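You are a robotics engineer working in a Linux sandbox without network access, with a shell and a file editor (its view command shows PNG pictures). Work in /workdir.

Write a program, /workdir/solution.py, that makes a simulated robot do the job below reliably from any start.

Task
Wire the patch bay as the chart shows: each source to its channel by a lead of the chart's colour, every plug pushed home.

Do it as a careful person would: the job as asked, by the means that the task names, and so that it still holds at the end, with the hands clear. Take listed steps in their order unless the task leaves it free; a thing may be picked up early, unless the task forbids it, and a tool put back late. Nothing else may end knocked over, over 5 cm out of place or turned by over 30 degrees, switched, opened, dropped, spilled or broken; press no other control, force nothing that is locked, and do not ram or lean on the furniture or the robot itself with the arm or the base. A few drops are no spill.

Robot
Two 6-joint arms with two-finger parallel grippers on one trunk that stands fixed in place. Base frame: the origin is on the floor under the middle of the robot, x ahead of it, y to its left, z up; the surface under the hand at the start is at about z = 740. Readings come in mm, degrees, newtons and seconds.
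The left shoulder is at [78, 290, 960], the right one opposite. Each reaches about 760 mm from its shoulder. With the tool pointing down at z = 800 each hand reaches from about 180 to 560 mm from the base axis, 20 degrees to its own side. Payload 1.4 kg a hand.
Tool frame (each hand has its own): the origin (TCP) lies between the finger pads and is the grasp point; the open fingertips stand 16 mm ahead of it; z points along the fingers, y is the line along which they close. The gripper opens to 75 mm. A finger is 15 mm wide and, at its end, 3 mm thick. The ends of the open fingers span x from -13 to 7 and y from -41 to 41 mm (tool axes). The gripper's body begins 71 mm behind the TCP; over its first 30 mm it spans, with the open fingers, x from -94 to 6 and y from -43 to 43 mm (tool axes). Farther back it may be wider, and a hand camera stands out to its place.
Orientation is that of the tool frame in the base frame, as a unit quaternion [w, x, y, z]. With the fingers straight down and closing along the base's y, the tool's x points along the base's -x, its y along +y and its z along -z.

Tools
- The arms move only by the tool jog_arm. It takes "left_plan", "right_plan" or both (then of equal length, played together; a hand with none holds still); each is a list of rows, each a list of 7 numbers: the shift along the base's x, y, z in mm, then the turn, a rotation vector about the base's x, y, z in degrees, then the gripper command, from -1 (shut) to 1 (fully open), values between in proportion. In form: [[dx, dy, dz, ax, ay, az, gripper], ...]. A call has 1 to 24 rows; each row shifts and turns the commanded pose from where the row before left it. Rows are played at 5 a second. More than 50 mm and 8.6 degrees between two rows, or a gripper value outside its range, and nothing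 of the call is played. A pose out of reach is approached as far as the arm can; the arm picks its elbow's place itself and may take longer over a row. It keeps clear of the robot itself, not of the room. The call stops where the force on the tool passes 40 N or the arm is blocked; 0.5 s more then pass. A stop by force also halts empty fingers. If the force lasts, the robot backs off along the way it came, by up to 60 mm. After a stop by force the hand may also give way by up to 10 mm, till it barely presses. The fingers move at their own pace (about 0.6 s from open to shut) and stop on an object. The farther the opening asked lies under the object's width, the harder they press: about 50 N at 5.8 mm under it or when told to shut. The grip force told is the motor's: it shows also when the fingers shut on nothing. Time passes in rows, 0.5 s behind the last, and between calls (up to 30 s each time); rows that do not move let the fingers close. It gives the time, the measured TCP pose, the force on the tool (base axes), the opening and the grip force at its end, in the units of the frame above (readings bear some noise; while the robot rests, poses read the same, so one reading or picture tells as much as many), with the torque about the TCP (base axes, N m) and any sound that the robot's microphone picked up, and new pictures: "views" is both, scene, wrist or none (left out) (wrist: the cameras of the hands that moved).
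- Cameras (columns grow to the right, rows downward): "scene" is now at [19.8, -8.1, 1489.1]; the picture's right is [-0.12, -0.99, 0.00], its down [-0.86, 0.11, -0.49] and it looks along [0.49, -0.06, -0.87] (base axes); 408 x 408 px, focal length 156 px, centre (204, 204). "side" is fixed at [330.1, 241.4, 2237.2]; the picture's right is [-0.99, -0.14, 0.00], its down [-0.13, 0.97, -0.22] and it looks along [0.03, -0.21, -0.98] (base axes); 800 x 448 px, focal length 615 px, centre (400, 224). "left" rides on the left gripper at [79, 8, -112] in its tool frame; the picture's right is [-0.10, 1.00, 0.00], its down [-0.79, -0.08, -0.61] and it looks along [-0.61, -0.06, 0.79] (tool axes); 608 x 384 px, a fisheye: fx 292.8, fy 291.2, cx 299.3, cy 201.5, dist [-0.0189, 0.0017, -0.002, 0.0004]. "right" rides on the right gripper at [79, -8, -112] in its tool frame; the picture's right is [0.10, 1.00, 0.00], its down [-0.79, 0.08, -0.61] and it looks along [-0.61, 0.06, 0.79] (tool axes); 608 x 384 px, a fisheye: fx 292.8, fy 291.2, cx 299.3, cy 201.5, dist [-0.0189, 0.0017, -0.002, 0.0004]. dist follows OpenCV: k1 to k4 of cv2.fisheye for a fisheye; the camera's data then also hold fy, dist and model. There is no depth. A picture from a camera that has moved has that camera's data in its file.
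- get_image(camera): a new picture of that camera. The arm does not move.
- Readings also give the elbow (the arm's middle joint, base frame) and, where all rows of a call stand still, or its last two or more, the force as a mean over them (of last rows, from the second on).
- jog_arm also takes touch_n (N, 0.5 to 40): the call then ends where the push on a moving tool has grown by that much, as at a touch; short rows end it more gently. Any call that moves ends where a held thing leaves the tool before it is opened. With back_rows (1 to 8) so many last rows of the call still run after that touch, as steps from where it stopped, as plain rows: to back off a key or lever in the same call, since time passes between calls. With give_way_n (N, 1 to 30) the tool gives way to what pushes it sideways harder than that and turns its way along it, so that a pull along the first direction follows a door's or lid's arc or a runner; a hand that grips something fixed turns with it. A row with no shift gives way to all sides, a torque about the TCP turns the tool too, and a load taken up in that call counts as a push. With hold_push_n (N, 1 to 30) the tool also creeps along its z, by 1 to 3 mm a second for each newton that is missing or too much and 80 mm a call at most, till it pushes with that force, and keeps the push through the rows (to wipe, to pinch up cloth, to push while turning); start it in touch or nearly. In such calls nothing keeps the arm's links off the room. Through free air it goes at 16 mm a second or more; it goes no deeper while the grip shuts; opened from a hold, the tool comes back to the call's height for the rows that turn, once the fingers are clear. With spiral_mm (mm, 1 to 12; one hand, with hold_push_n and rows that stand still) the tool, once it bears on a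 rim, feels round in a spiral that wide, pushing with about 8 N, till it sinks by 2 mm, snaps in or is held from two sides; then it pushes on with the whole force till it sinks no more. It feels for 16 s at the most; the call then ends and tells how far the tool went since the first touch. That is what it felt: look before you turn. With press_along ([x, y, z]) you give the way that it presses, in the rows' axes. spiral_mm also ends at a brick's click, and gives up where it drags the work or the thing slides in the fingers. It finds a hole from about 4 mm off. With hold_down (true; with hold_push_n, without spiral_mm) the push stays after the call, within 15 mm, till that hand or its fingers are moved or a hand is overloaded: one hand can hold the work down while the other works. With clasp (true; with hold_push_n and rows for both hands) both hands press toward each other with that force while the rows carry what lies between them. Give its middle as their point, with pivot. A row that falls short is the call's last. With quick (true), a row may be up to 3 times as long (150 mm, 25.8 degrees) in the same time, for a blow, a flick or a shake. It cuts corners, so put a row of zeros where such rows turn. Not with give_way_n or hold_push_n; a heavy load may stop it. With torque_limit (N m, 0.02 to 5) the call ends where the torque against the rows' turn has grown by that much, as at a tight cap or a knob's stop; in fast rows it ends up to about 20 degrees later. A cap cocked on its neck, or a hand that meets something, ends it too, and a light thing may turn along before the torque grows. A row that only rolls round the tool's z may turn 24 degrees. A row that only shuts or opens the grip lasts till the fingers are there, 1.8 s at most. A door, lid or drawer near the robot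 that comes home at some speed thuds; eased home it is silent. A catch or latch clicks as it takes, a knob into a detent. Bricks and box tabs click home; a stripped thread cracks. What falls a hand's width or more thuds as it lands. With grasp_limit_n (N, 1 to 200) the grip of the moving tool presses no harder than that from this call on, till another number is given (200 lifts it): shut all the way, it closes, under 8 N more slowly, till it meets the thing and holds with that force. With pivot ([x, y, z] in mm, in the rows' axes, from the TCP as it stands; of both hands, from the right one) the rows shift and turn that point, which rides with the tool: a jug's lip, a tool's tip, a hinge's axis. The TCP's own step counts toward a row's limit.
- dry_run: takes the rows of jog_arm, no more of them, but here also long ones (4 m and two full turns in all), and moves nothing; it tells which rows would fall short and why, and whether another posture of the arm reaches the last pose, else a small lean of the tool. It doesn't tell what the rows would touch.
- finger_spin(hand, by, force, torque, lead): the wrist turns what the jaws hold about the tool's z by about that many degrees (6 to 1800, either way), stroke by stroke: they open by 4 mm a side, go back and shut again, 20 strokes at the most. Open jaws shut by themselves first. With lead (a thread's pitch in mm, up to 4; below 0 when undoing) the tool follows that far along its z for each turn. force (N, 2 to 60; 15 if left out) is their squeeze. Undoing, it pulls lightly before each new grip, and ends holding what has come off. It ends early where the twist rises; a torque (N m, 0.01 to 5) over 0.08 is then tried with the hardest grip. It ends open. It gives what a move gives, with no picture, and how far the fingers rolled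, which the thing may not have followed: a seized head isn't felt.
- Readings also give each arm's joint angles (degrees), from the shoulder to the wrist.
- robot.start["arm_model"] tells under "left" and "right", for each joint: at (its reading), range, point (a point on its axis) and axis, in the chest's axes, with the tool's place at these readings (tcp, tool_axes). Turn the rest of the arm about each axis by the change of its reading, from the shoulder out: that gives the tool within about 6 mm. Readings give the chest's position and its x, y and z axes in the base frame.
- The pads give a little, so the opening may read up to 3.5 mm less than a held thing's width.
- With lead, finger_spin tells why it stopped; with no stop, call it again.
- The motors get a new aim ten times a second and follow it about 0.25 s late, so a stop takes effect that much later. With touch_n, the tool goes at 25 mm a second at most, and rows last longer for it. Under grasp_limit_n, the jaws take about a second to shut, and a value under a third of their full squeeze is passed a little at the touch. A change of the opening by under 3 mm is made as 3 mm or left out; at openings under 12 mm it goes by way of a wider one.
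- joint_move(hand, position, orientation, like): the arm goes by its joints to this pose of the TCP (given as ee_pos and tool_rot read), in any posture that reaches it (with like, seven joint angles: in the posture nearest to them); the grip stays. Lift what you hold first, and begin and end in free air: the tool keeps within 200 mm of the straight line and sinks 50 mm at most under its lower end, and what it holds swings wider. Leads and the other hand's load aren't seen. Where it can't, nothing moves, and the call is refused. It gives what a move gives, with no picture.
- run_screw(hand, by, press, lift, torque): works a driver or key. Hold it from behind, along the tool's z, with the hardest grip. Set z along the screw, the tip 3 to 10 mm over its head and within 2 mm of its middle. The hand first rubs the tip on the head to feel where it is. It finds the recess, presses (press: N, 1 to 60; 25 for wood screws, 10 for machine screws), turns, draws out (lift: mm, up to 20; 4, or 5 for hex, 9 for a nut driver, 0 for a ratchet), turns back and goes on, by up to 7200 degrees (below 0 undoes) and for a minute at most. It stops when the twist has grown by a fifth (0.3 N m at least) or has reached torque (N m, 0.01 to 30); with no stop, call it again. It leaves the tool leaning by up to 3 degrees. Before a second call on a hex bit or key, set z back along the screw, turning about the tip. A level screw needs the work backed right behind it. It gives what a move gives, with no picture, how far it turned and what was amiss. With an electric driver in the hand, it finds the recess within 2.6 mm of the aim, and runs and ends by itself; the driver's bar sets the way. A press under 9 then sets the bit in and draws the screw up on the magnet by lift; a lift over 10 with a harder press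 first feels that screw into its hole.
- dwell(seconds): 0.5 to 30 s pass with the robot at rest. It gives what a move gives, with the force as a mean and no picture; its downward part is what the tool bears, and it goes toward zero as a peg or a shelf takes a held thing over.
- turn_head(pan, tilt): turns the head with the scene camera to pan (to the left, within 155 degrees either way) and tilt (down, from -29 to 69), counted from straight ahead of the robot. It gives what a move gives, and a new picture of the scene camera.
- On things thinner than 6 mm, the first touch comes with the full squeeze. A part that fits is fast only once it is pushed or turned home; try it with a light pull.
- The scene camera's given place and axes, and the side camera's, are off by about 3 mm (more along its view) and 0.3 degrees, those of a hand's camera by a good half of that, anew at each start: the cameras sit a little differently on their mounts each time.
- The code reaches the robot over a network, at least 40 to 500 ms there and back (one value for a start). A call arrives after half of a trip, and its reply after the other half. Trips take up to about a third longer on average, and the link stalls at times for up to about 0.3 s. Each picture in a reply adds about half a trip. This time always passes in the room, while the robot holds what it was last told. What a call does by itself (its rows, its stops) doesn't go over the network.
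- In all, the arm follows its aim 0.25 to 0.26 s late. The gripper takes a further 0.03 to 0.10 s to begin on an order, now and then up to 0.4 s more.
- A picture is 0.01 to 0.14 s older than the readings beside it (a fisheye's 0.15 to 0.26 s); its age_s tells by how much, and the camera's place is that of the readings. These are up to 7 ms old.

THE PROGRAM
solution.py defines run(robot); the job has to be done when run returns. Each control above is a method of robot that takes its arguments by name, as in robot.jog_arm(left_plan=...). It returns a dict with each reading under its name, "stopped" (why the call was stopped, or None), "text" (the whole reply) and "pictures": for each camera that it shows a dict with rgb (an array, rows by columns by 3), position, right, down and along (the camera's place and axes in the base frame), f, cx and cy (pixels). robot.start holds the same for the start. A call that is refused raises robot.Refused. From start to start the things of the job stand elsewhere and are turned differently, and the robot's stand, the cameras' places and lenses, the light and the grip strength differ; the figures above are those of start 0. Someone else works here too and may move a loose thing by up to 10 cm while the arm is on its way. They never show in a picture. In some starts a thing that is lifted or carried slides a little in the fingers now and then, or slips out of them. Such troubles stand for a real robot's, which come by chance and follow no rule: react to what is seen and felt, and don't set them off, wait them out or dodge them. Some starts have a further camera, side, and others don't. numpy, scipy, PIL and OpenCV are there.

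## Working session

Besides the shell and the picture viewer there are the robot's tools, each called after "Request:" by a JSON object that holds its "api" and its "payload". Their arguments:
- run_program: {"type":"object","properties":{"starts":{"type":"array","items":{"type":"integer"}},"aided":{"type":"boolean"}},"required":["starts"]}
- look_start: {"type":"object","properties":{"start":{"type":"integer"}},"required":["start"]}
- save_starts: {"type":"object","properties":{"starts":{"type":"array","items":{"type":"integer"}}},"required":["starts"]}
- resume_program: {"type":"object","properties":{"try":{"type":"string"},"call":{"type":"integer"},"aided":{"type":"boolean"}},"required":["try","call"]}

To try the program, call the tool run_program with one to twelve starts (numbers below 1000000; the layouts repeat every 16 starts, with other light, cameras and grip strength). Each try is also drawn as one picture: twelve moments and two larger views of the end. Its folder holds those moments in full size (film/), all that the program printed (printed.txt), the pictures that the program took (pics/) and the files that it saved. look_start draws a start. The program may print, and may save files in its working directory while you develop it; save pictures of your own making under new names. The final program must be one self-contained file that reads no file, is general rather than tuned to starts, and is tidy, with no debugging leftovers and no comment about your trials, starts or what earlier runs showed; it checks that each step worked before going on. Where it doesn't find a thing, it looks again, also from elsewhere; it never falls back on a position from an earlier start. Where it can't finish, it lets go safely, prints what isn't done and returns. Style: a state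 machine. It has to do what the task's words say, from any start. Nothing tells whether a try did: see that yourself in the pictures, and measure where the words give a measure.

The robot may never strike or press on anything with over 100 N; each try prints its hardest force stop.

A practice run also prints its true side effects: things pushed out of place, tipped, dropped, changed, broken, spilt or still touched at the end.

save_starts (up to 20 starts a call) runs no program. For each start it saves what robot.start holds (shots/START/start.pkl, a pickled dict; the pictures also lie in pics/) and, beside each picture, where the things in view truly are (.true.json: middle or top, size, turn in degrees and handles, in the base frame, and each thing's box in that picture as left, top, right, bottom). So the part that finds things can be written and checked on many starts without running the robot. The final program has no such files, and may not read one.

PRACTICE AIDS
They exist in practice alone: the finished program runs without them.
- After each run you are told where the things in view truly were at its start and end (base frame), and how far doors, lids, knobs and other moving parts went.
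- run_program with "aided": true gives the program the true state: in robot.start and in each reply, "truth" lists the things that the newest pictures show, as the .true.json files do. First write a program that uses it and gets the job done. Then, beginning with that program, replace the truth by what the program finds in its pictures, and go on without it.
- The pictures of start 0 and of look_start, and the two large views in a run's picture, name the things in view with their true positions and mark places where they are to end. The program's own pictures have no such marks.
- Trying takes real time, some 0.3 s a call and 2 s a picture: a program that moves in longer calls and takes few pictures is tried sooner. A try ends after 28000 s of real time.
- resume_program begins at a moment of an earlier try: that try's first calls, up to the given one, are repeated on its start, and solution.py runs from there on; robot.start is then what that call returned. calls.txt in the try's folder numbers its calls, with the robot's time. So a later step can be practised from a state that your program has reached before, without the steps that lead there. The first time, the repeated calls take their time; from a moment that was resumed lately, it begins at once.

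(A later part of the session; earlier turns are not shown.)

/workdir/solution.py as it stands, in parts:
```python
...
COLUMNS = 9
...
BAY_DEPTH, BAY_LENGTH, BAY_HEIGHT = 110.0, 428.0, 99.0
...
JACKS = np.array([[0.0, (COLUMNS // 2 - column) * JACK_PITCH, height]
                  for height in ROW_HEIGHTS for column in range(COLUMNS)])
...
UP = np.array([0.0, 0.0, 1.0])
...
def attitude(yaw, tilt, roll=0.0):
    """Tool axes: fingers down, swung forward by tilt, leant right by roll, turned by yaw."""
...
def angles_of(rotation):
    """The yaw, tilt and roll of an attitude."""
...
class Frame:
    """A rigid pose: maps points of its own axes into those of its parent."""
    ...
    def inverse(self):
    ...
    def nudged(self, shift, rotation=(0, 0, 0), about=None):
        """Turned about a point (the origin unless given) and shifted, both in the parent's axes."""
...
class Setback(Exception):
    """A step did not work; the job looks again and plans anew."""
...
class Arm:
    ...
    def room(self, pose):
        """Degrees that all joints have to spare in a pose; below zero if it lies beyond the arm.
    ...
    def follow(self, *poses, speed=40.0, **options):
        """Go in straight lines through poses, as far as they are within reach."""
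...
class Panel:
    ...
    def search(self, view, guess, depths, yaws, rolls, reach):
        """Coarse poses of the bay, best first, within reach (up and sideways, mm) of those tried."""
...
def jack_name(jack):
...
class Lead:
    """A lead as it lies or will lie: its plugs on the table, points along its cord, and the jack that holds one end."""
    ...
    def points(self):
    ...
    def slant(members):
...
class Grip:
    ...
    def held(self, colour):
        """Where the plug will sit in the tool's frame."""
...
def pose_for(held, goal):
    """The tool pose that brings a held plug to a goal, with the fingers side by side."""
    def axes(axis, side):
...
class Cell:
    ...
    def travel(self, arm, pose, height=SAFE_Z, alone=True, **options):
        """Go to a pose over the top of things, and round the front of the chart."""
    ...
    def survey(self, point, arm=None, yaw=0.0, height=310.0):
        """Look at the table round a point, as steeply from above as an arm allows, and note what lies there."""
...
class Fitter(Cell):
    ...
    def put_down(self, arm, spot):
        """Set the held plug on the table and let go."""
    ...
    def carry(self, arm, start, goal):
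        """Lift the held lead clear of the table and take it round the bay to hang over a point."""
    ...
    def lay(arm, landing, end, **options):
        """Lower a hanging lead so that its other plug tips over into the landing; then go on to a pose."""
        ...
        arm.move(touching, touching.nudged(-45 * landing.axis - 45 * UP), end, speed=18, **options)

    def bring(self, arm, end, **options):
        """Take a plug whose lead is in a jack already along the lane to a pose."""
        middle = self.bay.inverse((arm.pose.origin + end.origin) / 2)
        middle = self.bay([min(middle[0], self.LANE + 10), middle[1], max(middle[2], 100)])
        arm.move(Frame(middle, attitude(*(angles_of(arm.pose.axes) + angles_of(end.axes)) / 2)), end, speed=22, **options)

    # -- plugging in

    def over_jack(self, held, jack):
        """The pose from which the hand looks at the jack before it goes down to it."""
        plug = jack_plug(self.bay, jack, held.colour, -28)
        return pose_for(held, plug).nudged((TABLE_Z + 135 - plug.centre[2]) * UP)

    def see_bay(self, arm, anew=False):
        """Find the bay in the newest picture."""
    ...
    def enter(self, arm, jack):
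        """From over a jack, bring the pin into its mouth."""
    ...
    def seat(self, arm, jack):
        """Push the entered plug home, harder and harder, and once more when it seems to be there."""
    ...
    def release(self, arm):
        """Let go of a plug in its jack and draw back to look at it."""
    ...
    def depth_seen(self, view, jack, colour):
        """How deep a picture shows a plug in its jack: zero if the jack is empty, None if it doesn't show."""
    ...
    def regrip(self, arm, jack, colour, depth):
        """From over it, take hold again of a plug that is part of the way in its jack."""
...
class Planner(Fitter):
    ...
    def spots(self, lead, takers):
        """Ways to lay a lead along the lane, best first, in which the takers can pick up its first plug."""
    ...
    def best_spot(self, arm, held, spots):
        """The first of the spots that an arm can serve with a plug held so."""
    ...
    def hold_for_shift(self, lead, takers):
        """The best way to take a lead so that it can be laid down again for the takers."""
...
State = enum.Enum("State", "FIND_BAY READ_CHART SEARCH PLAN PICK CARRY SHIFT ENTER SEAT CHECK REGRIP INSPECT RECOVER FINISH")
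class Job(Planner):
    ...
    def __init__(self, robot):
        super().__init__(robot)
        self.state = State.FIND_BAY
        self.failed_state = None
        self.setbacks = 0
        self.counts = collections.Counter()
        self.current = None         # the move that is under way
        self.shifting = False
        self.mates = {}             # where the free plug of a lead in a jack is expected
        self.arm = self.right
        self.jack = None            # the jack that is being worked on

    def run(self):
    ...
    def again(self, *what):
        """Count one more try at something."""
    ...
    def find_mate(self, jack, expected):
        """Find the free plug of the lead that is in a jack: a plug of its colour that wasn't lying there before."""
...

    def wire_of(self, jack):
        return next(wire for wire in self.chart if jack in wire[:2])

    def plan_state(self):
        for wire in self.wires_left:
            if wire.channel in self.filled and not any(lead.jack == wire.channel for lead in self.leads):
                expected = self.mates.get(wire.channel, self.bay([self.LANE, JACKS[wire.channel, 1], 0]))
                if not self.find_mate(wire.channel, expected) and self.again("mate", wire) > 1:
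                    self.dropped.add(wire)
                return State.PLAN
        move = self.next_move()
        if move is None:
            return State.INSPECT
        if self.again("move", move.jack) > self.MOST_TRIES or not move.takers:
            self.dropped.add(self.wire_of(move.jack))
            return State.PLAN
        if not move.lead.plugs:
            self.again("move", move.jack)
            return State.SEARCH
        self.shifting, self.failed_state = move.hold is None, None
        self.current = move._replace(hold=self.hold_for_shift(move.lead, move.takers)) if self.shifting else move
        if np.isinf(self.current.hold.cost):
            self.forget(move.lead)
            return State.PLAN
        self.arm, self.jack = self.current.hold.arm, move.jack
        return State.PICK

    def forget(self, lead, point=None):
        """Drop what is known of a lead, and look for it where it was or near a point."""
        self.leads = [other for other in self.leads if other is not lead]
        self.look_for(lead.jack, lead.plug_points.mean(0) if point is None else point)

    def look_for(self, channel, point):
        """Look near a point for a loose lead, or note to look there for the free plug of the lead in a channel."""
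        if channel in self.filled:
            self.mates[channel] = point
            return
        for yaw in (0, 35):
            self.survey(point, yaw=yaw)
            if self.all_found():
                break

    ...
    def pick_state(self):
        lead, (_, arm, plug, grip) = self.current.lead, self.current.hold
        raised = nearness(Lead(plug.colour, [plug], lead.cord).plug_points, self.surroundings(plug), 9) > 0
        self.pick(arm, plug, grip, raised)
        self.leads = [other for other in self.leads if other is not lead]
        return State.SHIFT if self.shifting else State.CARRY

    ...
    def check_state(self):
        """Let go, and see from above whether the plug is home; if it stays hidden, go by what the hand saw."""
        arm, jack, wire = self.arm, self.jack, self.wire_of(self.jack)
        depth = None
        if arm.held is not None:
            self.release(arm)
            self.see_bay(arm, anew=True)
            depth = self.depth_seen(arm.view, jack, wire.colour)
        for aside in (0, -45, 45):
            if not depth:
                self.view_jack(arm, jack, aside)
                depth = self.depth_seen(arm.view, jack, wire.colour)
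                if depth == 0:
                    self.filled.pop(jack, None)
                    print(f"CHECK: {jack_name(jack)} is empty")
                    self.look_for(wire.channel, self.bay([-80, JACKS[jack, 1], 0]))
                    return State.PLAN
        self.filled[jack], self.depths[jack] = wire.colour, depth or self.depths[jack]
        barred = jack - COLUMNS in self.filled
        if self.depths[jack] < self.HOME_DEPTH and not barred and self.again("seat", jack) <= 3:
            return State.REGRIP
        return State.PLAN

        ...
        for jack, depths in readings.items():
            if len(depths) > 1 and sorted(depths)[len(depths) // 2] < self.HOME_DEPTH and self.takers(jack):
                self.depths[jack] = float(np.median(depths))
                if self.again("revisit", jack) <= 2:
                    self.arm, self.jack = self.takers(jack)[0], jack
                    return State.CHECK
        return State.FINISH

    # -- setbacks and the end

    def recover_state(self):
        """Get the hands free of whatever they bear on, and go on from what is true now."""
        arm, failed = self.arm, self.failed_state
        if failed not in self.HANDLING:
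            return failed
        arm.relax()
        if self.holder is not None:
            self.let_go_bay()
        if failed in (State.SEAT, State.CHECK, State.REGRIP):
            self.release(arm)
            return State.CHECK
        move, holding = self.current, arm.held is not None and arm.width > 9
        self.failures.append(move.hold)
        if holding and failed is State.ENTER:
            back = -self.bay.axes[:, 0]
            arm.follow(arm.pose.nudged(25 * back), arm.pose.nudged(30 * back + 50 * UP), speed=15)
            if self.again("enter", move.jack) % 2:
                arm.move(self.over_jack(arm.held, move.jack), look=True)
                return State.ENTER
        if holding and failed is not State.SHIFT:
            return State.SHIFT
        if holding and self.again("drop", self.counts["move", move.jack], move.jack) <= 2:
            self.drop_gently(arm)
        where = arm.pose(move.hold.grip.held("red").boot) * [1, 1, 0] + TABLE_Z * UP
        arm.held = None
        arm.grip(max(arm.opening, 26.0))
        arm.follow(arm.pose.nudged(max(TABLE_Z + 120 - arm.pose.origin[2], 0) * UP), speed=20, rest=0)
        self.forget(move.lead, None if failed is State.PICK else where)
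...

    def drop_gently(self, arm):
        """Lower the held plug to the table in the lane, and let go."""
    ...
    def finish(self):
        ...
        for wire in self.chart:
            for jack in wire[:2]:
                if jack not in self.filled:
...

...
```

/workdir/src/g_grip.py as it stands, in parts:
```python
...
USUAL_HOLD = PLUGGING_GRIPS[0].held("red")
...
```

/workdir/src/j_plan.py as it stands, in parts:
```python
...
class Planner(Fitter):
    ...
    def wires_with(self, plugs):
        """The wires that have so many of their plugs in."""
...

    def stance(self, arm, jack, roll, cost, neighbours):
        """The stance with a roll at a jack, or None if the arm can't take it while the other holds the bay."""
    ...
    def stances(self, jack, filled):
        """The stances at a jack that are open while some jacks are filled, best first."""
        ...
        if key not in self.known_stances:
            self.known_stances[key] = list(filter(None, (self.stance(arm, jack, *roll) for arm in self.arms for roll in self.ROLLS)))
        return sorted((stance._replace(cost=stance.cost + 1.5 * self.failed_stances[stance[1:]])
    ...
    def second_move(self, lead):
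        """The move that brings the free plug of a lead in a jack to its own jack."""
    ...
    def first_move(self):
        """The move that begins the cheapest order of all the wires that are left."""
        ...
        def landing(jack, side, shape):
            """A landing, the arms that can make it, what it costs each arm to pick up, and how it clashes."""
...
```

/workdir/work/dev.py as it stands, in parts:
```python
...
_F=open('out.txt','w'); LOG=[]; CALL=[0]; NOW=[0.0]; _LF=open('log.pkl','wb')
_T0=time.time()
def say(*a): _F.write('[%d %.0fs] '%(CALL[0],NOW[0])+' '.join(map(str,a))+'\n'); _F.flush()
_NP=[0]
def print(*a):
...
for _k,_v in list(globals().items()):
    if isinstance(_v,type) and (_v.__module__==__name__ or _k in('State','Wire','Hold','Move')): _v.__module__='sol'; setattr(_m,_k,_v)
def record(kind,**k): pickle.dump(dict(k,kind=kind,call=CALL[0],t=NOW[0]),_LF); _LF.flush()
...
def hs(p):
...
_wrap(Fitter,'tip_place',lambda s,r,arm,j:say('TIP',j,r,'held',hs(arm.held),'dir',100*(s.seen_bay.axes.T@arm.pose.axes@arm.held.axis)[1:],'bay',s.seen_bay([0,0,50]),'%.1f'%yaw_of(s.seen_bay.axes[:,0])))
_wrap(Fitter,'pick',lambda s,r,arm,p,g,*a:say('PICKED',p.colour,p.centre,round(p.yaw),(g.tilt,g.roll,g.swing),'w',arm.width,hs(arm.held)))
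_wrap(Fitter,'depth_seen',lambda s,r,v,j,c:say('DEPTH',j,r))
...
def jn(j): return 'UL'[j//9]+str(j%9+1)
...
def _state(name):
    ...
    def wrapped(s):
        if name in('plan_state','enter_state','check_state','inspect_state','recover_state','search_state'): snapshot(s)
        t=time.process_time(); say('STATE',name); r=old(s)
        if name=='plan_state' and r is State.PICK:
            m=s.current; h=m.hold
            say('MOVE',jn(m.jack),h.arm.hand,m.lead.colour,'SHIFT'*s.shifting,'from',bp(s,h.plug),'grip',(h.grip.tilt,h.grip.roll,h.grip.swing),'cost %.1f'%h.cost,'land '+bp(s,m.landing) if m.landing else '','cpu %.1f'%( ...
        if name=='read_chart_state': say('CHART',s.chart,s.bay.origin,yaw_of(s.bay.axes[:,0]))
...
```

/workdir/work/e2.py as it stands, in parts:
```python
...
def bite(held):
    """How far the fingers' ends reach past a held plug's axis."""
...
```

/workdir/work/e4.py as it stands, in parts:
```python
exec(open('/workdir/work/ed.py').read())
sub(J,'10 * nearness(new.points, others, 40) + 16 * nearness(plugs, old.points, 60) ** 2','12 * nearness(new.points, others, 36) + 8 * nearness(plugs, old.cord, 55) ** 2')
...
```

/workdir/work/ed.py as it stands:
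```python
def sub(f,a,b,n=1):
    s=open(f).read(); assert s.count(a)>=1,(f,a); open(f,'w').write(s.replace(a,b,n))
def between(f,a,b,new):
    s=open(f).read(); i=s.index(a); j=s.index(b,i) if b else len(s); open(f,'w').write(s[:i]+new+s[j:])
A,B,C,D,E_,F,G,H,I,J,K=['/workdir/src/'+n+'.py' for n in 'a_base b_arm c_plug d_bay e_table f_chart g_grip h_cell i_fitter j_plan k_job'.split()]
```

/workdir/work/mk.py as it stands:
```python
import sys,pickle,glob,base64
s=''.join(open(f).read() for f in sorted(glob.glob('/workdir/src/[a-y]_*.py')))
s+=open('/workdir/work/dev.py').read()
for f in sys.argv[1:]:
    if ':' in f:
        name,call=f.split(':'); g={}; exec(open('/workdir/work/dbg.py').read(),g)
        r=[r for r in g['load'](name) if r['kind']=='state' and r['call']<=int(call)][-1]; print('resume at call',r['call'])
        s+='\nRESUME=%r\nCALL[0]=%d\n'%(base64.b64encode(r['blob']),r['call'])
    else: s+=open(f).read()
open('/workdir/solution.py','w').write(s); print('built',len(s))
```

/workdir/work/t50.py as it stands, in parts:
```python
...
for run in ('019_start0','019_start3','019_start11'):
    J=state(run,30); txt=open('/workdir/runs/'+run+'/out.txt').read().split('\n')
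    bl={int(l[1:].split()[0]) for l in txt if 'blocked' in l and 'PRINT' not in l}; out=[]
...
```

```bash
cd /workdir; cat > work/e5.py <<'E'
exec(open('/workdir/work/ed.py').read())
between(I,'    def bring(','    # -- plugging in','''    def bring(self, arm, end, **options):
        """Take a plug to a pose in a bow over what lies between, and clear of the plugs in their jacks."""
        x, y, z = self.bay.inverse((arm.pose.origin + end.origin) / 2)
        middle = self.bay([min(x, self.LANE + 10) if abs(y) < BAY_LENGTH / 2 + 50 else x, y, max(z, 110)])
        arm.move(Frame(middle, attitude(*(angles_of(arm.pose.axes) + angles_of(end.axes)) / 2)), end, speed=22, **options)

''')
sub(K,'''        self.arm = self.right
        self.jack = None            # the jack that is being worked on
''','''        self.arm = self.right
        self.stance_now = None      # how the jack that is being worked on is reached
''')
between(K,'    def wire_of(','    def forget(','''    def plan_state(self):
        wires = self.wires_with(1)[:1] or self.wires_with(0)
        if not wires:
            return State.INSPECT
        plugged = [jack for jack in wires[0].jacks if jack in self.filled]
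        halves = [lead for lead in self.leads if lead.jack in plugged]
        if plugged and not halves:
            expected = self.mates.get(plugged[0], self.bay([self.LANE, JACKS[plugged[0], 1], 0]))
            if not self.find_mate(plugged[0], expected) and self.again("mate", wires[0]) > 1:
                self.dropped.add(wires[0])
            return State.PLAN
        move = self.second_move(halves[0]) if halves else self.first_move()
        if move.lead is None:
            self.dropped.add(min(wires, key=lambda wire: len(self.stances(wire.jacks[1], self.filled))))
            return State.PLAN
        if self.again("move", move.stance.jack) > self.MOST_TRIES:
            self.dropped.add(self.wire_of(move.stance.jack))
            return State.PLAN
        if not move.lead.plugs:
            self.again("move", move.stance.jack)
            return State.SEARCH
        self.shifting, self.failed_state = move.hold.grip is None, None
        self.current = move._replace(hold=self.hold_for_shift(move)) if self.shifting else move
        if np.isinf(self.current.hold.cost):
            self.failed_holds.append(move.hold)
            self.forget(move.lead)
            return State.PLAN
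        self.arm, self.stance_now = self.current.hold.arm, move.stance
        return State.PICK

''')
between(K,'    def look_for(','        for yaw in (0, 35):','''    def look_for(self, jack, point):
        """Look near a point for a loose lead, or note to look there for the free plug of the lead in a jack."""
        if jack in self.filled:
            self.mates[jack] = point
            return
''')
between(K,'        return State.SHIFT if self.shifting else State.CARRY','    # -- setbacks and the end','''        if self.shifting:
            return State.SHIFT
        slid = abs((arm.held.centre - USUAL_HOLD.centre) @ USUAL_HOLD.axis)
        if bite(arm.held) < 2.5 or slid > 8.5 or arm.held.axis @ USUAL_HOLD.axis < np.cos(np.radians(13)):
            raise Setback(f"the {plug.colour} plug sits badly in the fingers")
        return State.CARRY

    def carry_state(self):
        arm, move = self.arm, self.current
        end = self.over_jack(arm.held, move.stance)
        if move.lead.jack is None:
            self.current = move._replace(lead=Lead(move.lead.colour, [move.hold.plug], np.zeros((0, 3))))
            self.carry(arm, move.lead.points.mean(0), move.landing.tip)
            self.lay(arm, move.landing, end, look=True)
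            self.mates[move.stance.jack] = move.landing.centre
        else:
            self.bring(arm, end, look=True)
        return State.ENTER

    def shift_state(self):
        """Lay the held lead down where the arm that is to plug it in can take it well."""
        arm, (_, lead, stance, hold, _) = self.arm, self.current
        _, laid = self.best_spot(arm, arm.held, self.spots(lead, hold.plug, stance.arm))
        if laid is None:
            raise Setback("there is no place to lay the lead")
        above = pose_for(arm.held, laid.plugs[0]).nudged(45 * UP)
        if len(laid.plugs) == 2:
            self.carry(arm, lead.points.mean(0) if len(lead.cord) else arm.pose(arm.held.boot), laid.plugs[1].tip)
            self.lay(arm, laid.plugs[1], above, rest=0)
        else:
            self.bring(arm, above, rest=0)
        self.put_down(arm, laid.plugs[0])
        self.leads = [other for other in self.leads if other is not lead]
        if lead.jack is None:
            self.survey(laid.points.mean(0))
        self.look_for(lead.jack, laid.plugs[0].centre)
        return State.PLAN

    # -- plugging in

    def enter_state(self):
        self.enter(self.stance_now)
        return State.SEAT

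    def seat_state(self):
        self.seat(self.stance_now)
        return State.CHECK

    def view_jack(self, stance, aside=0.0):
        """Look at a jack from over it, or from so far to one side."""
        pose = self.over_jack(USUAL_HOLD, stance)
        further = pose.nudged(self.bay.axes @ [-10, aside, 15])
        self.travel(stance.arm, further if stance.arm.room(further) > 0 else pose, look=True, opening=21.0)
        self.see_bay(stance.arm, anew=True)

    def check_state(self):
        """Let go, and see from above whether the plug is home; if it stays hidden, go by what the hand saw."""
        stance, depth = self.stance_now, None
        arm, jack, wire = stance.arm, stance.jack, self.wire_of(stance.jack)
        if arm.held is not None:
            self.release(stance)
            self.see_bay(arm, anew=True)
            depth = self.depth_seen(arm.view, jack, wire.colour)
        for aside in (0, -45, 45):
            if not depth:
                self.view_jack(stance, aside)
                depth = self.depth_seen(arm.view, jack, wire.colour)
                if depth == 0:
                    self.filled.pop(jack, None)
                    print(f"CHECK: {jack_name(jack)} is empty")
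                    self.look_for(sum(wire.jacks) - jack, self.bay([-80, JACKS[jack, 1], 0]))
                    return State.PLAN
        self.filled[jack], self.depths[jack] = wire.colour, depth or self.depths[jack]
        if self.depths[jack] < self.HOME_DEPTH and self.again("seat", jack) <= 3:
            return State.REGRIP
        return State.PLAN

    def regrip_state(self):
        jack = self.stance_now.jack
        self.regrip(self.stance_now, self.filled[jack], self.depths[jack])
        return State.SEAT

    def inspect_state(self):
        """Look at all the plugs once more, and go back to any that doesn't seem to be home."""
        if self.again("inspect") > 4:
            return State.FINISH
        readings = collections.defaultdict(list)
        for column in range(0, COLUMNS, 2):
            for stance in self.stances(column, ())[:1]:
                self.view_jack(stance)
                for jack, colour in self.filled.items():
                    depth = self.depth_seen(stance.arm.view, jack, colour) if abs(jack % COLUMNS - column) <= 3 else None
                    if depth is not None:
                        readings[jack].append(depth)
        for jack, depths in readings.items():
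            if len(depths) > 1 and sorted(depths)[len(depths) // 2] < self.HOME_DEPTH:
                self.depths[jack] = float(np.median(depths))
                for stance in self.stances(jack, self.filled)[:1]:
                    if self.again("revisit", jack) <= 2:
                        self.arm, self.stance_now = stance.arm, stance
                        return State.CHECK
        return State.FINISH

''')
between(K,'''            self.release(arm)
            return State.CHECK''','''            self.drop_gently(arm)
        where''','''            self.release(self.stance_now)
            return State.CHECK
        move, holding = self.current, arm.held is not None and arm.width > 9
        jack = move.stance.jack
        self.failed_holds.append(move.hold)
        if holding and failed is State.ENTER:
            self.failed_stances[move.stance[1:]] += 1
            back = -self.bay.axes[:, 0]
            arm.follow(arm.pose.nudged(25 * back), arm.pose.nudged(30 * back + 60 * self.slant(move.stance)), speed=15)
            if self.again("enter", jack) % 2:
                arm.move(self.over_jack(arm.held, move.stance), look=True)
                return State.ENTER
        if holding and failed is not State.SHIFT:
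            return State.SHIFT
        if holding and self.again("drop", self.counts["move", jack], jack) <= 2:
''')
sub(K,'for jack in wire[:2]:','for jack in wire.jacks:')
sub(K,'self.stance_now','self.stance',99)
sub(J,'''    def stance(self, arm''','''    def try_stance(self, arm''')
sub(J,'''            self.known_stances[key] = list(filter(None, (self.stance(arm, jack, *roll) for arm in self.arms for roll in self.ROLLS)))''',
'''            tried = (self.try_stance(arm, jack, *roll) for arm in self.arms for roll in self.ROLLS)
            self.known_stances[key] = list(filter(None, tried))''')
sub(K,'self.stance = None      #','self.stance = None          #')
W='/workdir/work/dev.py'
sub(W,"in('State','Wire','Hold','Move')","in('State','Wire','Hold','Move','Stance')")
sub(W,"say('MOVE',jn(m.jack),h.arm.hand,","say('MOVE',jn(m.stance.jack)+m.stance.arm.hand[0]+'%+d'%m.stance.roll,h.arm.hand,")
sub(W,"'w',arm.width,hs(arm.held)))","'w',arm.width,hs(arm.held),'bite %.1f'%bite(arm.held)))")
sub(W,"        t=time.process_time(); say('STATE',name)","        if name=='plan_state' and (NOW[0]>CAP[0] or s.setbacks>CAP[1]): say('CAPPED'); return State.FINISH\n        t=time.process_time(); say('STATE',name)")
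sub(W,"_T0=time.time()\n","_T0=time.time(); CAP=[2600,14]\n")
E
python3 work/e5.py; python3 work/mk.py; python3 -m pyflakes solution.py 2>/dev/null | head; grep -n "takers\|wires_left\|\.channel\|\.source\|self\.jack\b\|failures" src/*.py
cat > work/sum.py <<'E'
import sys,re,glob
# compact story of runs: sum.py 020 [start...]
for d in sorted(glob.glob('/workdir/runs/%s_*'%sys.argv[1]),key=lambda d:int(d.split('start')[-1])):
    if len(sys.argv)>2 and d.split('start')[-1] not in sys.argv[2:]: continue
    out=[]; st=None; tips=[]; insp=False
    try: L=open(d+'/out.txt').read().split('\n')
    except Exception: print(d,'no log'); continue
    def flush():
        global tips
        if tips: out.append(('e%d'%len(tips)) if st=='enter_state' else 's'+'/'.join(tips))
        tips=[]
    for l in L:
        m=re.match(r'\[(\d+) (\d+)s\] (\S+) ?(.*)',l)
        if not m: continue
        c,t,k,r=m.groups()
        if k=='STATE':
            flush(); st=r
            if r=='inspect_state': out.append('\n  INSPECT')
            if r=='search_state' and len(out)>1: out.append('SEARCH')
        elif k=='MOVE':
            w=r.split(); g=re.search(r'grip \((.*?)\)',r)[1].replace(' ','').replace('42.0,','').replace('.0','')
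            land=re.search(r'land (\S+)',r)
            out.append('%s[%s] %s%s %s%s%s'%('\n  ' if land else '',c,w[0],' SHIFT'+w[1][0] if 'SHIFT' in r else '',re.search(r'from (\S+)',r)[1],'' if g=='0,0' else 'g'+g,'>'+land[1] if land else ''))
        elif k=='PICKED':
            w=re.search(r'\[([^\]]*)\] pitch (\S+).*bite (\S+)',r); x=float(w[1].split()[0])
            if abs(x)>5 or abs(float(w[2]))>6 or float(w[3])<4.5: out.append('held(x%.0f p%s b%s)'%(x,w[2],w[3]))
        elif k=='TIP': tips.append('%.0f'%float(r.split('[')[1].split()[0]))
        elif k=='DEPTH':
            if st!='inspect_state': out.append('D'+('-' if 'None' in r else '%.0f'%float(r.split()[1])))
            elif 'None' not in r and float(r.split()[1])<28: out.append('%s:%.0f'%(r.split()[0],float(r.split()[1])))
        elif k=='MATE': out.append('mate'+(''.join(re.findall(r'\(.*?\)',r)) or 'NONE'))
        elif k=='PRINT': flush(); out.append('!!%s:%s!!'%(c,r[:110] if r.startswith(('Not','The')) else r[:70]))
        elif k in('CRASH','CAPPED'): out.append(k)
        elif k=='END': out.append('END t=%s real=%s'%(t,re.search(r'real (\d+)',r)[1]))
    print('==',d.split('/')[-1],' '.join(out))
E
```

```text
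built 112550
src/e_table.py:121:        self.colour, self.plugs, self.cord, self.jack, self.slant = colour, plugs, cord, jack, slant
```

```bash
cd /workdir && ls && wc -l src/*.py solution.py work/dev.py && python3 work/mk.py && python3 -c "import ast;ast.parse(open('solution.py').read());print('ok')"
```

```text
pics
runs
shots
solution.py
src
start0
work
   191 src/a_base.py
   311 src/b_arm.py
   124 src/c_plug.py
   162 src/d_bay.py
   160 src/e_table.py
    51 src/f_chart.py
    91 src/g_grip.py
   151 src/h_cell.py
   261 src/i_fitter.py
   267 src/j_plan.py
   332 src/k_job.py
  2176 solution.py
    75 work/dev.py
  4352 total
built 112550
ok
```

```bash
cd /workdir && cat src/a_base.py src/b_arm.py
```

```text
import collections
import enum
import functools
import itertools
import re

import cv2
import numpy as np
from scipy.optimize import least_squares, linear_sum_assignment
from scipy.spatial import ConvexHull
from scipy.spatial.distance import cdist
from scipy.spatial.transform import Rotation

# ---------------------------------------------------------------------------
# Sizes of the things, in mm
# ---------------------------------------------------------------------------

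TABLE_Z = 740.0
COLUMNS = 9
JACK_PITCH = 44.0
JACK_RING_RADIUS = 8.0
ROW_HEIGHTS = (70.0, 34.0)          # sources above, channels below
BAY_DEPTH, BAY_LENGTH, BAY_HEIGHT = 110.0, 428.0, 99.0
# Bay frame: origin at the foot of the front's middle, x into the bay, z up.
JACKS = np.array([[0.0, (COLUMNS // 2 - column) * JACK_PITCH, height]
                  for height in ROW_HEIGHTS for column in range(COLUMNS)])

PLUG_RADIUS = 7.0
PLUG_HALF = 17.0                    # half the length of the coloured body
PIN_LENGTH = 30.0
BOOT_LENGTH = 12.0
BOOT_RADII = (4.0, 2.8)
CORD_LENGTH = 270.0
CORD_RADIUS = 2.3
COLOURS = ("red", "blue", "yellow")

UP = np.array([0.0, 0.0, 1.0])
CAMERA = np.array([79.0, 0.0, -112.0])      # in the tool's frame


# ---------------------------------------------------------------------------
# Geometry
# ---------------------------------------------------------------------------

def unit(v):
    v = np.asarray(v, float)
    return v / np.maximum(np.linalg.norm(v, axis=-1, keepdims=True), 1e-9)


def turn(vector):
    """Rotation matrix of a rotation vector in degrees."""
    return cv2.Rodrigues(np.radians(np.asarray(vector, float)))[0]


def turn_vector(matrix):
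    return np.degrees(Rotation.from_matrix(matrix).as_rotvec())


def heading(yaw):
    return np.array([np.cos(np.radians(yaw)), np.sin(np.radians(yaw)), 0.0])


def yaw_of(v):
    return float(np.degrees(np.arctan2(v[1], v[0])))


def wrap(angle):
    return (angle + 180.0) % 360.0 - 180.0


def attitude(yaw, tilt, roll=0.0):
    """Tool axes: fingers down, swung forward by tilt, leant right by roll, turned by yaw."""
    return turn([0, 0, yaw]) @ turn([roll, 0, 0]) @ turn([0, -tilt, 0]) @ np.diag([-1.0, 1.0, -1.0])


def angles_of(rotation):
    """The yaw, tilt and roll of an attitude."""
    yaw, roll, pitch = Rotation.from_matrix(rotation @ np.diag([-1.0, 1.0, -1.0])).as_euler("ZXY", degrees=True)
    return np.array([yaw, -pitch, roll])


class Frame:
    """A rigid pose: maps points of its own axes into those of its parent."""

    def __init__(self, origin, axes):
        self.origin, self.axes = np.array(origin, float), np.array(axes, float)

    def __call__(self, points):
        return np.asarray(points, float) @ self.axes.T + self.origin

    def __matmul__(self, other):
        return Frame(self(other.origin), self.axes @ other.axes)

    @property
    def inverse(self):
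        return Frame(-self.axes.T @ self.origin, self.axes.T)

    def nudged(self, shift, rotation=(0, 0, 0), about=None):
        """Turned about a point (the origin unless given) and shifted, both in the parent's axes."""
        about, step = self.origin if about is None else about, turn(rotation)
        return Frame(about + step @ (self.origin - about) + shift, step @ self.axes)


def sample(image, uv):
    """Bilinear samples of an image at any array of pixel positions."""
    flat = np.nan_to_num(uv.reshape(-1, 2), nan=-9.0).astype(np.float32)
    count = len(flat)
    flat = np.pad(flat, ((0, -count % 512), (0, 0))).reshape(-1, 512, 2)
    out = cv2.remap(image, flat, None, cv2.INTER_LINEAR, borderMode=cv2.BORDER_REPLICATE)
    return out.reshape((-1,) + image.shape[2:])[:count].reshape(uv.shape[:-1] + image.shape[2:])


class View:
    """A hand camera's picture and the camera's pose (axes: right, down, along)."""

    def __init__(self, picture, camera):
        self.rgb = np.asarray(picture["rgb"])
        self.focal = np.array([picture["f"], picture.get("fy", picture["f"])], float)
        self.centre = np.array([picture["cx"], picture["cy"]], float)
        self.dist = np.array(picture["dist"], float)
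        self.camera = camera
        self.layers = {}

    def placed(self, camera):
        """The same picture with another camera pose."""
        other = object.__new__(View)
        other.__dict__.update(self.__dict__, camera=camera)
        return other

    def mask_hand(self, mount, opening):
        """Note which pixels show the room: those inside the lens's circle and off the gripper."""
        height, width = self.rgb.shape[:2]
        grid = np.stack(np.meshgrid(np.arange(width), np.arange(height)), -1)
        clear = (np.linalg.norm((grid - self.centre) / self.focal, axis=-1) < 1.02).astype(np.uint8)
        half = opening / 2
        fingers = ((9, half + 5, 19), (-9, half + 5, 19), (9, half + 12, -15), (9, half + 25, -48), (-94, half + 25, -50))
        for part in (fingers, ((9, 46, -56), (9, 52, -110), (-94, 46, -56))):
            corners = self.placed(mount).project([(x, side * y, z) for side in (-1, 1) for x, y, z in part])
            cv2.fillConvexPoly(clear, cv2.convexHull(np.round(corners).astype(np.int32)), 0)
        self.layers["clear"] = clear.astype(np.float32)

    def _stretch(self, theta):
        t, k = theta * theta, self.dist
        return 1 + t * (k[0] + t * (k[1] + t * (k[2] + t * k[3])))

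    def project(self, points):
        local = (np.asarray(points, float) - self.camera.origin) @ self.camera.axes
        radius = np.maximum(np.hypot(local[..., 0], local[..., 1]), 1e-9)
        theta = np.minimum(np.arctan2(radius, local[..., 2]), 1.7)
        return self.centre + self.focal * local[..., :2] * (theta * self._stretch(theta) / radius)[..., None]

    def rays(self, uv):
        xy = (np.asarray(uv, float) - self.centre) / self.focal
        bent = np.maximum(np.linalg.norm(xy, axis=-1), 1e-9)
        theta = bent
        for _ in range(5):
            theta = bent / self._stretch(theta)
        local = np.concatenate([xy * (np.sin(theta) / bent)[..., None], np.cos(theta)[..., None]], -1)
        return local @ self.camera.axes.T

    def shows(self, uv, margin=3):
        """Which pixel positions lie in the picture and inside the lens's circle."""
        height, width = self.rgb.shape[:2]
        return ((uv[..., 0] > margin) & (uv[..., 0] < width - 1 - margin)
                & (uv[..., 1] > margin) & (uv[..., 1] < height - 1 - margin)
                & (np.linalg.norm((uv - self.centre) / self.focal, axis=-1) < 1.02))

    def clear(self, uv):
        """Which pixel positions show the room rather than the gripper."""
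        return self.shows(uv) & (sample(self.layers["clear"], uv) > 0.99)

    def layer(self, name):
        """Brightness, how strongly each pixel has one of the leads' colours, or whether it lies at any of them."""
        if name not in self.layers:
            smooth = cv2.GaussianBlur(self.rgb.astype(np.float32), (0, 0), 0.6)
            r, g, b = cv2.split(smooth)
            self.layers.update(
                grey=(r + g + b) / 3,
                red=(r - np.maximum(g, b)) / (r + g + 24),
                blue=(b - r) / (b + r + 24),
                yellow=(g - b) / (g + b + 24) - 1.5 * np.maximum((r - g) / (r + g + 24) - 0.2, 0))
            strongest = np.max([self.layers[colour] for colour in COLOURS], 0)
            self.layers["coloured"] = cv2.dilate(np.float32(strongest > 0.22), np.ones((5, 5)))
        return self.layers[name]

    def chroma(self, colour):
        """A colour difference that is zero for greys; unlike a ratio, it keeps edges where they are."""
        if "chroma " + colour not in self.layers:
            r, g, b = cv2.split(cv2.GaussianBlur(self.rgb.astype(np.float32), (0, 0), 0.6))
            self.layers.update({"chroma red": r - g, "chroma blue": b - r, "chroma yellow": g - b})
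        return self.layers["chroma " + colour]


# ---------------------------------------------------------------------------
# Arms
# ---------------------------------------------------------------------------

class Setback(Exception):
    """A step did not work; the job looks again and plans anew."""


class Chain:
    """An arm's kinematics, from the model that the robot gives."""

    USED = [0, 1, 3, 4, 5, 6]       # of the seven angles in a reading, one never moves

    def __init__(self, start, hand):
        model = start["arm_model"][hand]
        chest = Frame(start["chest position"], np.array(start["chest axes"], float).T)
        self.zero = np.array(model["at"], float)[self.USED]
        self.low, self.high = np.array(model["range"], float)[self.USED].T
        self.points = chest(model["point"])[self.USED]
        self.hinges = unit(np.array(model["axis"], float)[self.USED] @ chest.axes.T)
        u, _, v = np.linalg.svd(chest.axes @ np.array(model["tool_axes"], float).T)
        self.tool = Frame(chest(model["tcp"]), u @ v)

    def links(self, joints):
        """The tool's pose, and each joint's point and axis."""
        rotation, shift = np.eye(3), np.zeros(3)
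        points, hinges = np.empty((6, 3)), np.empty((6, 3))
        for i in range(6):
            points[i], hinges[i] = rotation @ self.points[i] + shift, rotation @ self.hinges[i]
            step = turn(hinges[i] * (joints[i] - self.zero[i]))
            rotation, shift = step @ rotation, step @ (shift - points[i]) + points[i]
        return Frame(shift, rotation) @ self.tool, points, hinges

    def pose(self, joints):
        return self.links(joints)[0]

    def jacobian(self, joints, point=None):
        """Shift of a point on the tool (mm) and turn of the tool (degrees) per degree of each joint."""
        tool, points, hinges = self.links(joints)
        lever = (tool.origin if point is None else point) - points
        return np.vstack([np.radians(np.cross(hinges, lever).T), hinges.T])

    def solve(self, pose):
        """Joint angles, elbow up, for a tool pose; None if it is too far. Limits are not checked.

        The first joint swings the arm's plane, the next three bend in it, and the last two meet
        in the wrist, so the angles follow in closed form.
        """
        def swing(hinge, a, b):
            return np.degrees(np.arctan2(hinge @ np.cross(a, b), a @ b - (a @ hinge) * (b @ hinge)))

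        p, h, change = self.points, self.hinges, pose @ self.tool.inverse
        wrist = p[5] + h[5] * ((p[4] - p[5]) @ h[5])
        goal = change(wrist)
        first = swing(h[0], wrist - p[0], goal - p[0])
        back = turn(-first * h[0])
        rotation, goal = back @ change.axes, back @ (goal - p[0]) + p[0]
        last = rotation @ h[5]
        if abs(last @ h[1]) > 0.9995:
            return None
        sideways = unit(np.cross(last, h[1])) * np.sign(np.cross(h[5], h[1]) @ h[4])
        pitch = swing(h[1], h[4], sideways)
        level = turn(pitch * h[1])
        fifth = swing(h[4], h[5], level.T @ last)
        sixth = swing(h[5], h[4], (level @ turn(fifth * h[4])).T @ rotation @ h[4])
        upper, fore, reach = (v - h[1] * (v @ h[1]) for v in (
            p[2] - p[1], p[3] - p[2], goal - level @ (wrist - p[3]) - p[1]))
        cosine = (reach @ reach - upper @ upper - fore @ fore) / (2 * np.linalg.norm(upper) * np.linalg.norm(fore))
        if abs(cosine) > 1:
            return None
        bend = swing(h[1], upper, fore)
        third = np.sign(bend) * np.degrees(np.arccos(cosine)) - bend
        second = swing(h[1], upper + turn(third * h[1]) @ fore, reach)
        senses = np.sign(h[1:4] @ h[1])
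        return wrap(self.zero + [first, *(senses * [second, third, pitch - second - third]), fifth, sixth])

    def polish(self, joints, pose):
        """Joint angles that meet a pose exactly, from angles that nearly do."""
        for _ in range(2):
            tool = self.pose(joints)
            error = np.concatenate([pose.origin - tool.origin, turn_vector(pose.axes @ tool.axes.T)])
            joints = joints + np.linalg.lstsq(self.jacobian(joints), error, rcond=1e-4)[0]
        return joints


def gap(a, b):
    """Distance (mm) and angle (degrees) between two poses."""
    return np.linalg.norm(b.origin - a.origin), np.linalg.norm(turn_vector(b.axes @ a.axes.T))


class Arm:
    """One soft arm, steered in joint angles so that friction, backlash and give can be made up for."""

    STIFFNESS = np.array([80.0, 80.0, 80.0, 10.0, 10.0, 10.0])      # N m per radian
    FRICTION = np.array([0.48, 1.1, 0.88, 0.8, 0.64, 0.54])         # degrees that a moving joint lags
    BACKLASH = np.array([0.15, 0.1, 0.05, 0.55, 0.6, 1.4])          # degrees that a link trails its motor
    MARGINS = np.array([[4.0, 4.0, 30.0, 4.0, 6.0, 4.0],            # degrees kept from the joints' lower limits
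                        [4.0, 4.0, 10.0, 4.0, 6.0, 4.0]])           # and from their upper ones
    LAST_ROOM = -2.5                                                # how far corrections may eat into them
    MOST_LAG = (177.0, 34.0)                                        # a little more counts as a blocked arm

    def __init__(self, robot, hand):
        self.robot, self.hand, self.side = robot, hand, 1 if hand == "left" else -1
        self.fellow = None          # the other arm
        self.chain = Chain(robot.start, hand)
        self.offsets = np.zeros(6)
        self.lags = np.array([-self.FRICTION, self.FRICTION])
        self.aim = self.reading = self.chain.polish(self.chain.zero, self.read_pose(robot.start))
        self.sense = np.zeros(6)
        self.opening = self.width = robot.start[hand + "_grip_width"]
        self.mount = None
        self.view = None
        self.gripped = None         # where a plug was meant to sit in the fingers, in the tool's frame
        self.held = None            # where it was last seen to sit

    # -- where the arm is

    def read_pose(self, reply):
        w, x, y, z = reply[self.hand + "_tool_rot"]
        return Frame(reply[self.hand + "_ee_pos"], Rotation.from_quat([x, y, z, w]).as_matrix())

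    @property
    def joints(self):
        """The best guess of the true joint angles."""
        return self.reading + self.offsets - self.BACKLASH * np.tanh((self.aim - self.reading) / 0.3)

    @property
    def pose(self):
        return self.chain.pose(self.joints)

    def room(self, pose):
        """Degrees that all joints have to spare in a pose; below zero if it lies beyond the arm.

        Each 2 mm between the hand's camera and the robot's own stand count as a degree.
        """
        joints = self.chain.solve(pose)
        if joints is None:
            return -90.0
        joints, (x, _, z) = joints - self.offsets, pose(CAMERA)
        spare = np.array([joints - self.chain.low, self.chain.high - joints]) - self.MARGINS
        return float(min(spare.min(), (x - np.interp(z, (880, 910), (202, 158))) / 2))

    def solve(self, pose, spare=0.0):
        """True joint angles for a pose, or None if it lies beyond the arm."""
        return self.chain.polish(self.chain.solve(pose), pose) if self.room(pose) > spare else None

    def radial(self, point):
        """The yaw in which the arm reaches a point without turning its wrist."""
        return yaw_of(point - self.chain.points[0])

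    def skeleton(self, joints):
        """Points along the forearm, the hand and the camera's bracket."""
        pose, (_, _, elbow, pitch, _, wrist), _ = self.chain.links(joints)
        palm = pose([-30, 0, -60])
        ends = ((elbow, pitch), (pitch, wrist), (wrist, palm), (palm, pose.origin), (wrist, pose(CAMERA)))
        return np.vstack([np.linspace(a, b, 6) for a, b in ends])

    def give(self, joints, force, point=None):
        """Degrees by which the motors must aim past the joints to bear with a pure force on a point of the tool."""
        return np.degrees(np.degrees(self.chain.jacobian(joints, point)[:3]).T @ force / 1000 / self.STIFFNESS)

    def way(self, direction):
        """Degrees of each joint per mm of straight travel."""
        return np.linalg.solve(self.chain.jacobian(self.joints), np.concatenate([unit(direction), np.zeros(3)]))

    # -- talking to the robot

    def take(self, reply):
        """Note what a reply tells of this arm. After a stop, both arms aim at where they are."""
        read = self.read_pose(reply)
        self.reading = self.chain.polish(np.array(reply[self.hand + "_joint angles"], float)[Chain.USED], read)
        self.width = reply[self.hand + "_grip_width"]
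        if reply["stopped"]:
            self.aim = self.reading
        picture = reply["pictures"].get(self.hand)
        if picture is not None:
            if self.mount is None:
                u, _, v = np.linalg.svd(np.array([picture[k] for k in ("right", "down", "along")], float).T)
                self.mount = read.inverse @ Frame(picture["position"], u @ v)
            self.view = View(picture, self.pose @ self.mount)
            self.view.mask_hand(self.mount, self.width)

    def send(self, aims, look):
        """Play one call, with a row for each aim."""
        aims = [self.aim] + aims
        poses, grip = [self.chain.pose(aim) for aim in aims], float(np.clip(self.opening / 37.5 - 1, -1, 1))
        rows = [[*np.round([*(b.origin - a.origin), *turn_vector(b.axes @ a.axes.T)], 6).tolist(), grip]
                for a, b in zip(poses, poses[1:])]
        reply = self.robot.jog_arm(**{self.hand + "_plan": rows}, **({"views": "wrist"} if look else {}))
        self.aim = aims[-1]
        short = re.search(r"out of reach.*\(row (\d+): ([^;]*); short by ([\d.]+) mm", reply["text"])
        if short:
            row = int(short[1])
            missing = min(float(short[3]) / (gap(poses[row - 1], poses[row])[0] + 1e-6), 1)
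            self.aim = aims[row] + missing * (aims[row - 1] - aims[row])
        self.take(reply)
        self.fellow.take(reply)
        if reply["stopped"] or short:
            raise Setback(f"the {self.hand} arm: {reply['stopped'] or short[2]}")

    def play(self, aims, rest=1, look=False, opening=None):
        """Send the motors through these aims, one a row, and wait `rest` rows."""
        if opening is not None:
            self.opening = opening
        rows = [self.aim]
        for aim in aims:
            distance, angle = gap(self.chain.pose(rows[-1]), self.chain.pose(aim))
            rows += list(np.linspace(rows[-1], aim, int(max(distance / 44, angle / 7.5)) + 2)[1:])
        rows = rows[1:] + rows[-1:] * (rest + look)
        calls = -(-len(rows) // 24)
        for call in range(calls):
            self.send(rows[call * len(rows) // calls:(call + 1) * len(rows) // calls], look and call == calls - 1)

    def trim(self, lag, spread):
        """In free air the motors lag by about so much; take anything more as an error in the reckoned aim."""
        self.aim = self.reading + np.clip(self.aim - self.reading, lag - spread * self.FRICTION, lag + spread * self.FRICTION)

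    def look(self):
        self.play([], rest=0, look=True)
        return self.view

    def grip(self, opening, look=False):
        self.play([], rest=4, look=look, opening=opening)

    # -- moving

    def paced(self, path, speed):
        """Joint angles along a path, one set a row, easing in and out."""
        poses = [self.chain.pose(joints) for joints in path]
        costs = [max(distance / speed, angle / min(7.0, speed / 4), np.abs(b - a).max() / 9)
                 for (distance, angle), a, b in zip(map(gap, poses, poses[1:]), path, path[1:])]
        marks = np.concatenate([[0], np.cumsum(costs)])
        count = int(np.ceil(marks[-1])) + 2
        paces = np.minimum(np.minimum(np.arange(1, count + 1) / 2, (np.arange(count, 0, -1) / 3) ** 1.5), 1)
        stations = np.cumsum(paces) / paces.sum() * marks[-1]
        return np.array([np.interp(stations, marks, column) for column in np.transpose(path)]).T

    def aims_for(self, targets):
        """Motor aims that bring the links to these true angles against friction and backlash."""
        aims, here = [], self.joints
        for target in targets:
            moving = np.abs(target - here) > 0.04
            self.sense = np.where(moving, np.sign(target - here), self.sense)
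            here = np.where(moving, target, here)
            lag = np.where(self.sense > 0, self.lags[1], self.lags[0]) * np.abs(self.sense)
            aims.append(target - self.offsets + self.sense * self.BACKLASH + lag)
        return aims

    def line(self, start, end):
        """Joint angles along a straight line, leaving out what is beyond reach on the way."""
        first, last = angles_of(start.axes), angles_of(end.axes)
        count = int(max(np.linalg.norm(end.origin - start.origin) / 25, np.abs(last - first).max() / 8)) + 1
        poses = [Frame(start.origin + share * (end.origin - start.origin), attitude(*(first + share * (last - first))))
                 for share in np.linspace(0, 1, count + 1)[1:]]
        return [self.solve(pose, self.LAST_ROOM) for pose in poses if self.room(pose) > self.LAST_ROOM]

    def follow(self, *poses, speed=40.0, **options):
        """Go in straight lines through poses, as far as they are within reach."""
        path = [self.joints] * 2
        for start, end in zip((self.pose,) + poses, poses):
            path += self.line(start, end)
        self.play(self.aims_for(self.paced(path, speed)), **options)

    def move(self, *poses, **options):
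        """Follow poses to the last one, which has to be within reach."""
        if self.room(poses[-1]) < self.LAST_ROOM:
            raise Setback(f"the {self.hand} arm can't reach {np.round(poses[-1].origin)}")
        self.follow(*poses, **options)

    def settle(self, pose, direction, run=8.0, **options):
        """Come to a pose exactly, by a run-up in which every joint already turns as it will next."""
        target = self.solve(pose, self.LAST_ROOM)
        if target is None:
            raise Setback(f"the {self.hand} arm can't reach {np.round(pose.origin)}")
        way = np.linalg.solve(self.chain.jacobian(target), np.concatenate([unit(direction), np.zeros(3)]))
        sense = np.where(way < 0, -1.0, 1.0)
        back = target - run * way - sense * (0.1 + 0.3 * self.FRICTION + 0.3 * self.BACKLASH)
        there = list(self.paced([self.joints, back], 25.0)[1:])
        ahead = [back + share * (target - back) for share in (0.0, 0.35, 0.65, 0.85, 0.95, 1.0)]
        self.play(self.aims_for(there + ahead), **options)
        self.trim(sense * self.FRICTION, 1.0)
        self.lags[(sense > 0).astype(int), np.arange(6)] = self.aim - self.reading

    def press(self, force, point, advance=0.0, wiggle=0.0, rows=4, **options):
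        """Bear with a pure force on a point of the tool, expecting it to yield by `advance` mm.

        With a wiggle, the tool then circles about that point by so many degrees, which frees a canted pin.
        """
        way = self.way(force)
        give = self.give(self.joints, force, point) + advance * way + np.where(way > 0, self.lags[1], self.lags[0])
        here = self.chain.pose(self.reading)
        for _ in range(40):
            aim = self.reading + give
            if (np.all(np.array(gap(here, self.chain.pose(aim))) < self.MOST_LAG)
                    and np.all((aim > self.chain.low + 1) & (aim < self.chain.high - 1))):
                break
            give *= 0.97
        aims = list(np.linspace(self.aim, self.reading + give, rows + 1)[1:])
        if wiggle:
            across = unit(np.cross(UP, force))
            turns = np.hstack([np.zeros((2, 3)), wiggle * np.array([across, np.cross(unit(force), across)])])
            swings = np.linalg.solve(self.chain.jacobian(self.joints, point), turns.T)
            aims += [aims[-1] + size * swings @ heading(45 * row)[:2] for row, size in enumerate([0.5] + [1] * 8 + [0.5, 0])]
        self.play(aims, **options)

    def relax(self, **options):
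        """Stop bearing on anything."""
        for rows in (5, 1):
            self.play(np.linspace(self.aim, self.reading, rows + 1)[1:], **(options if rows == 1 else {"rest": 0}))
```

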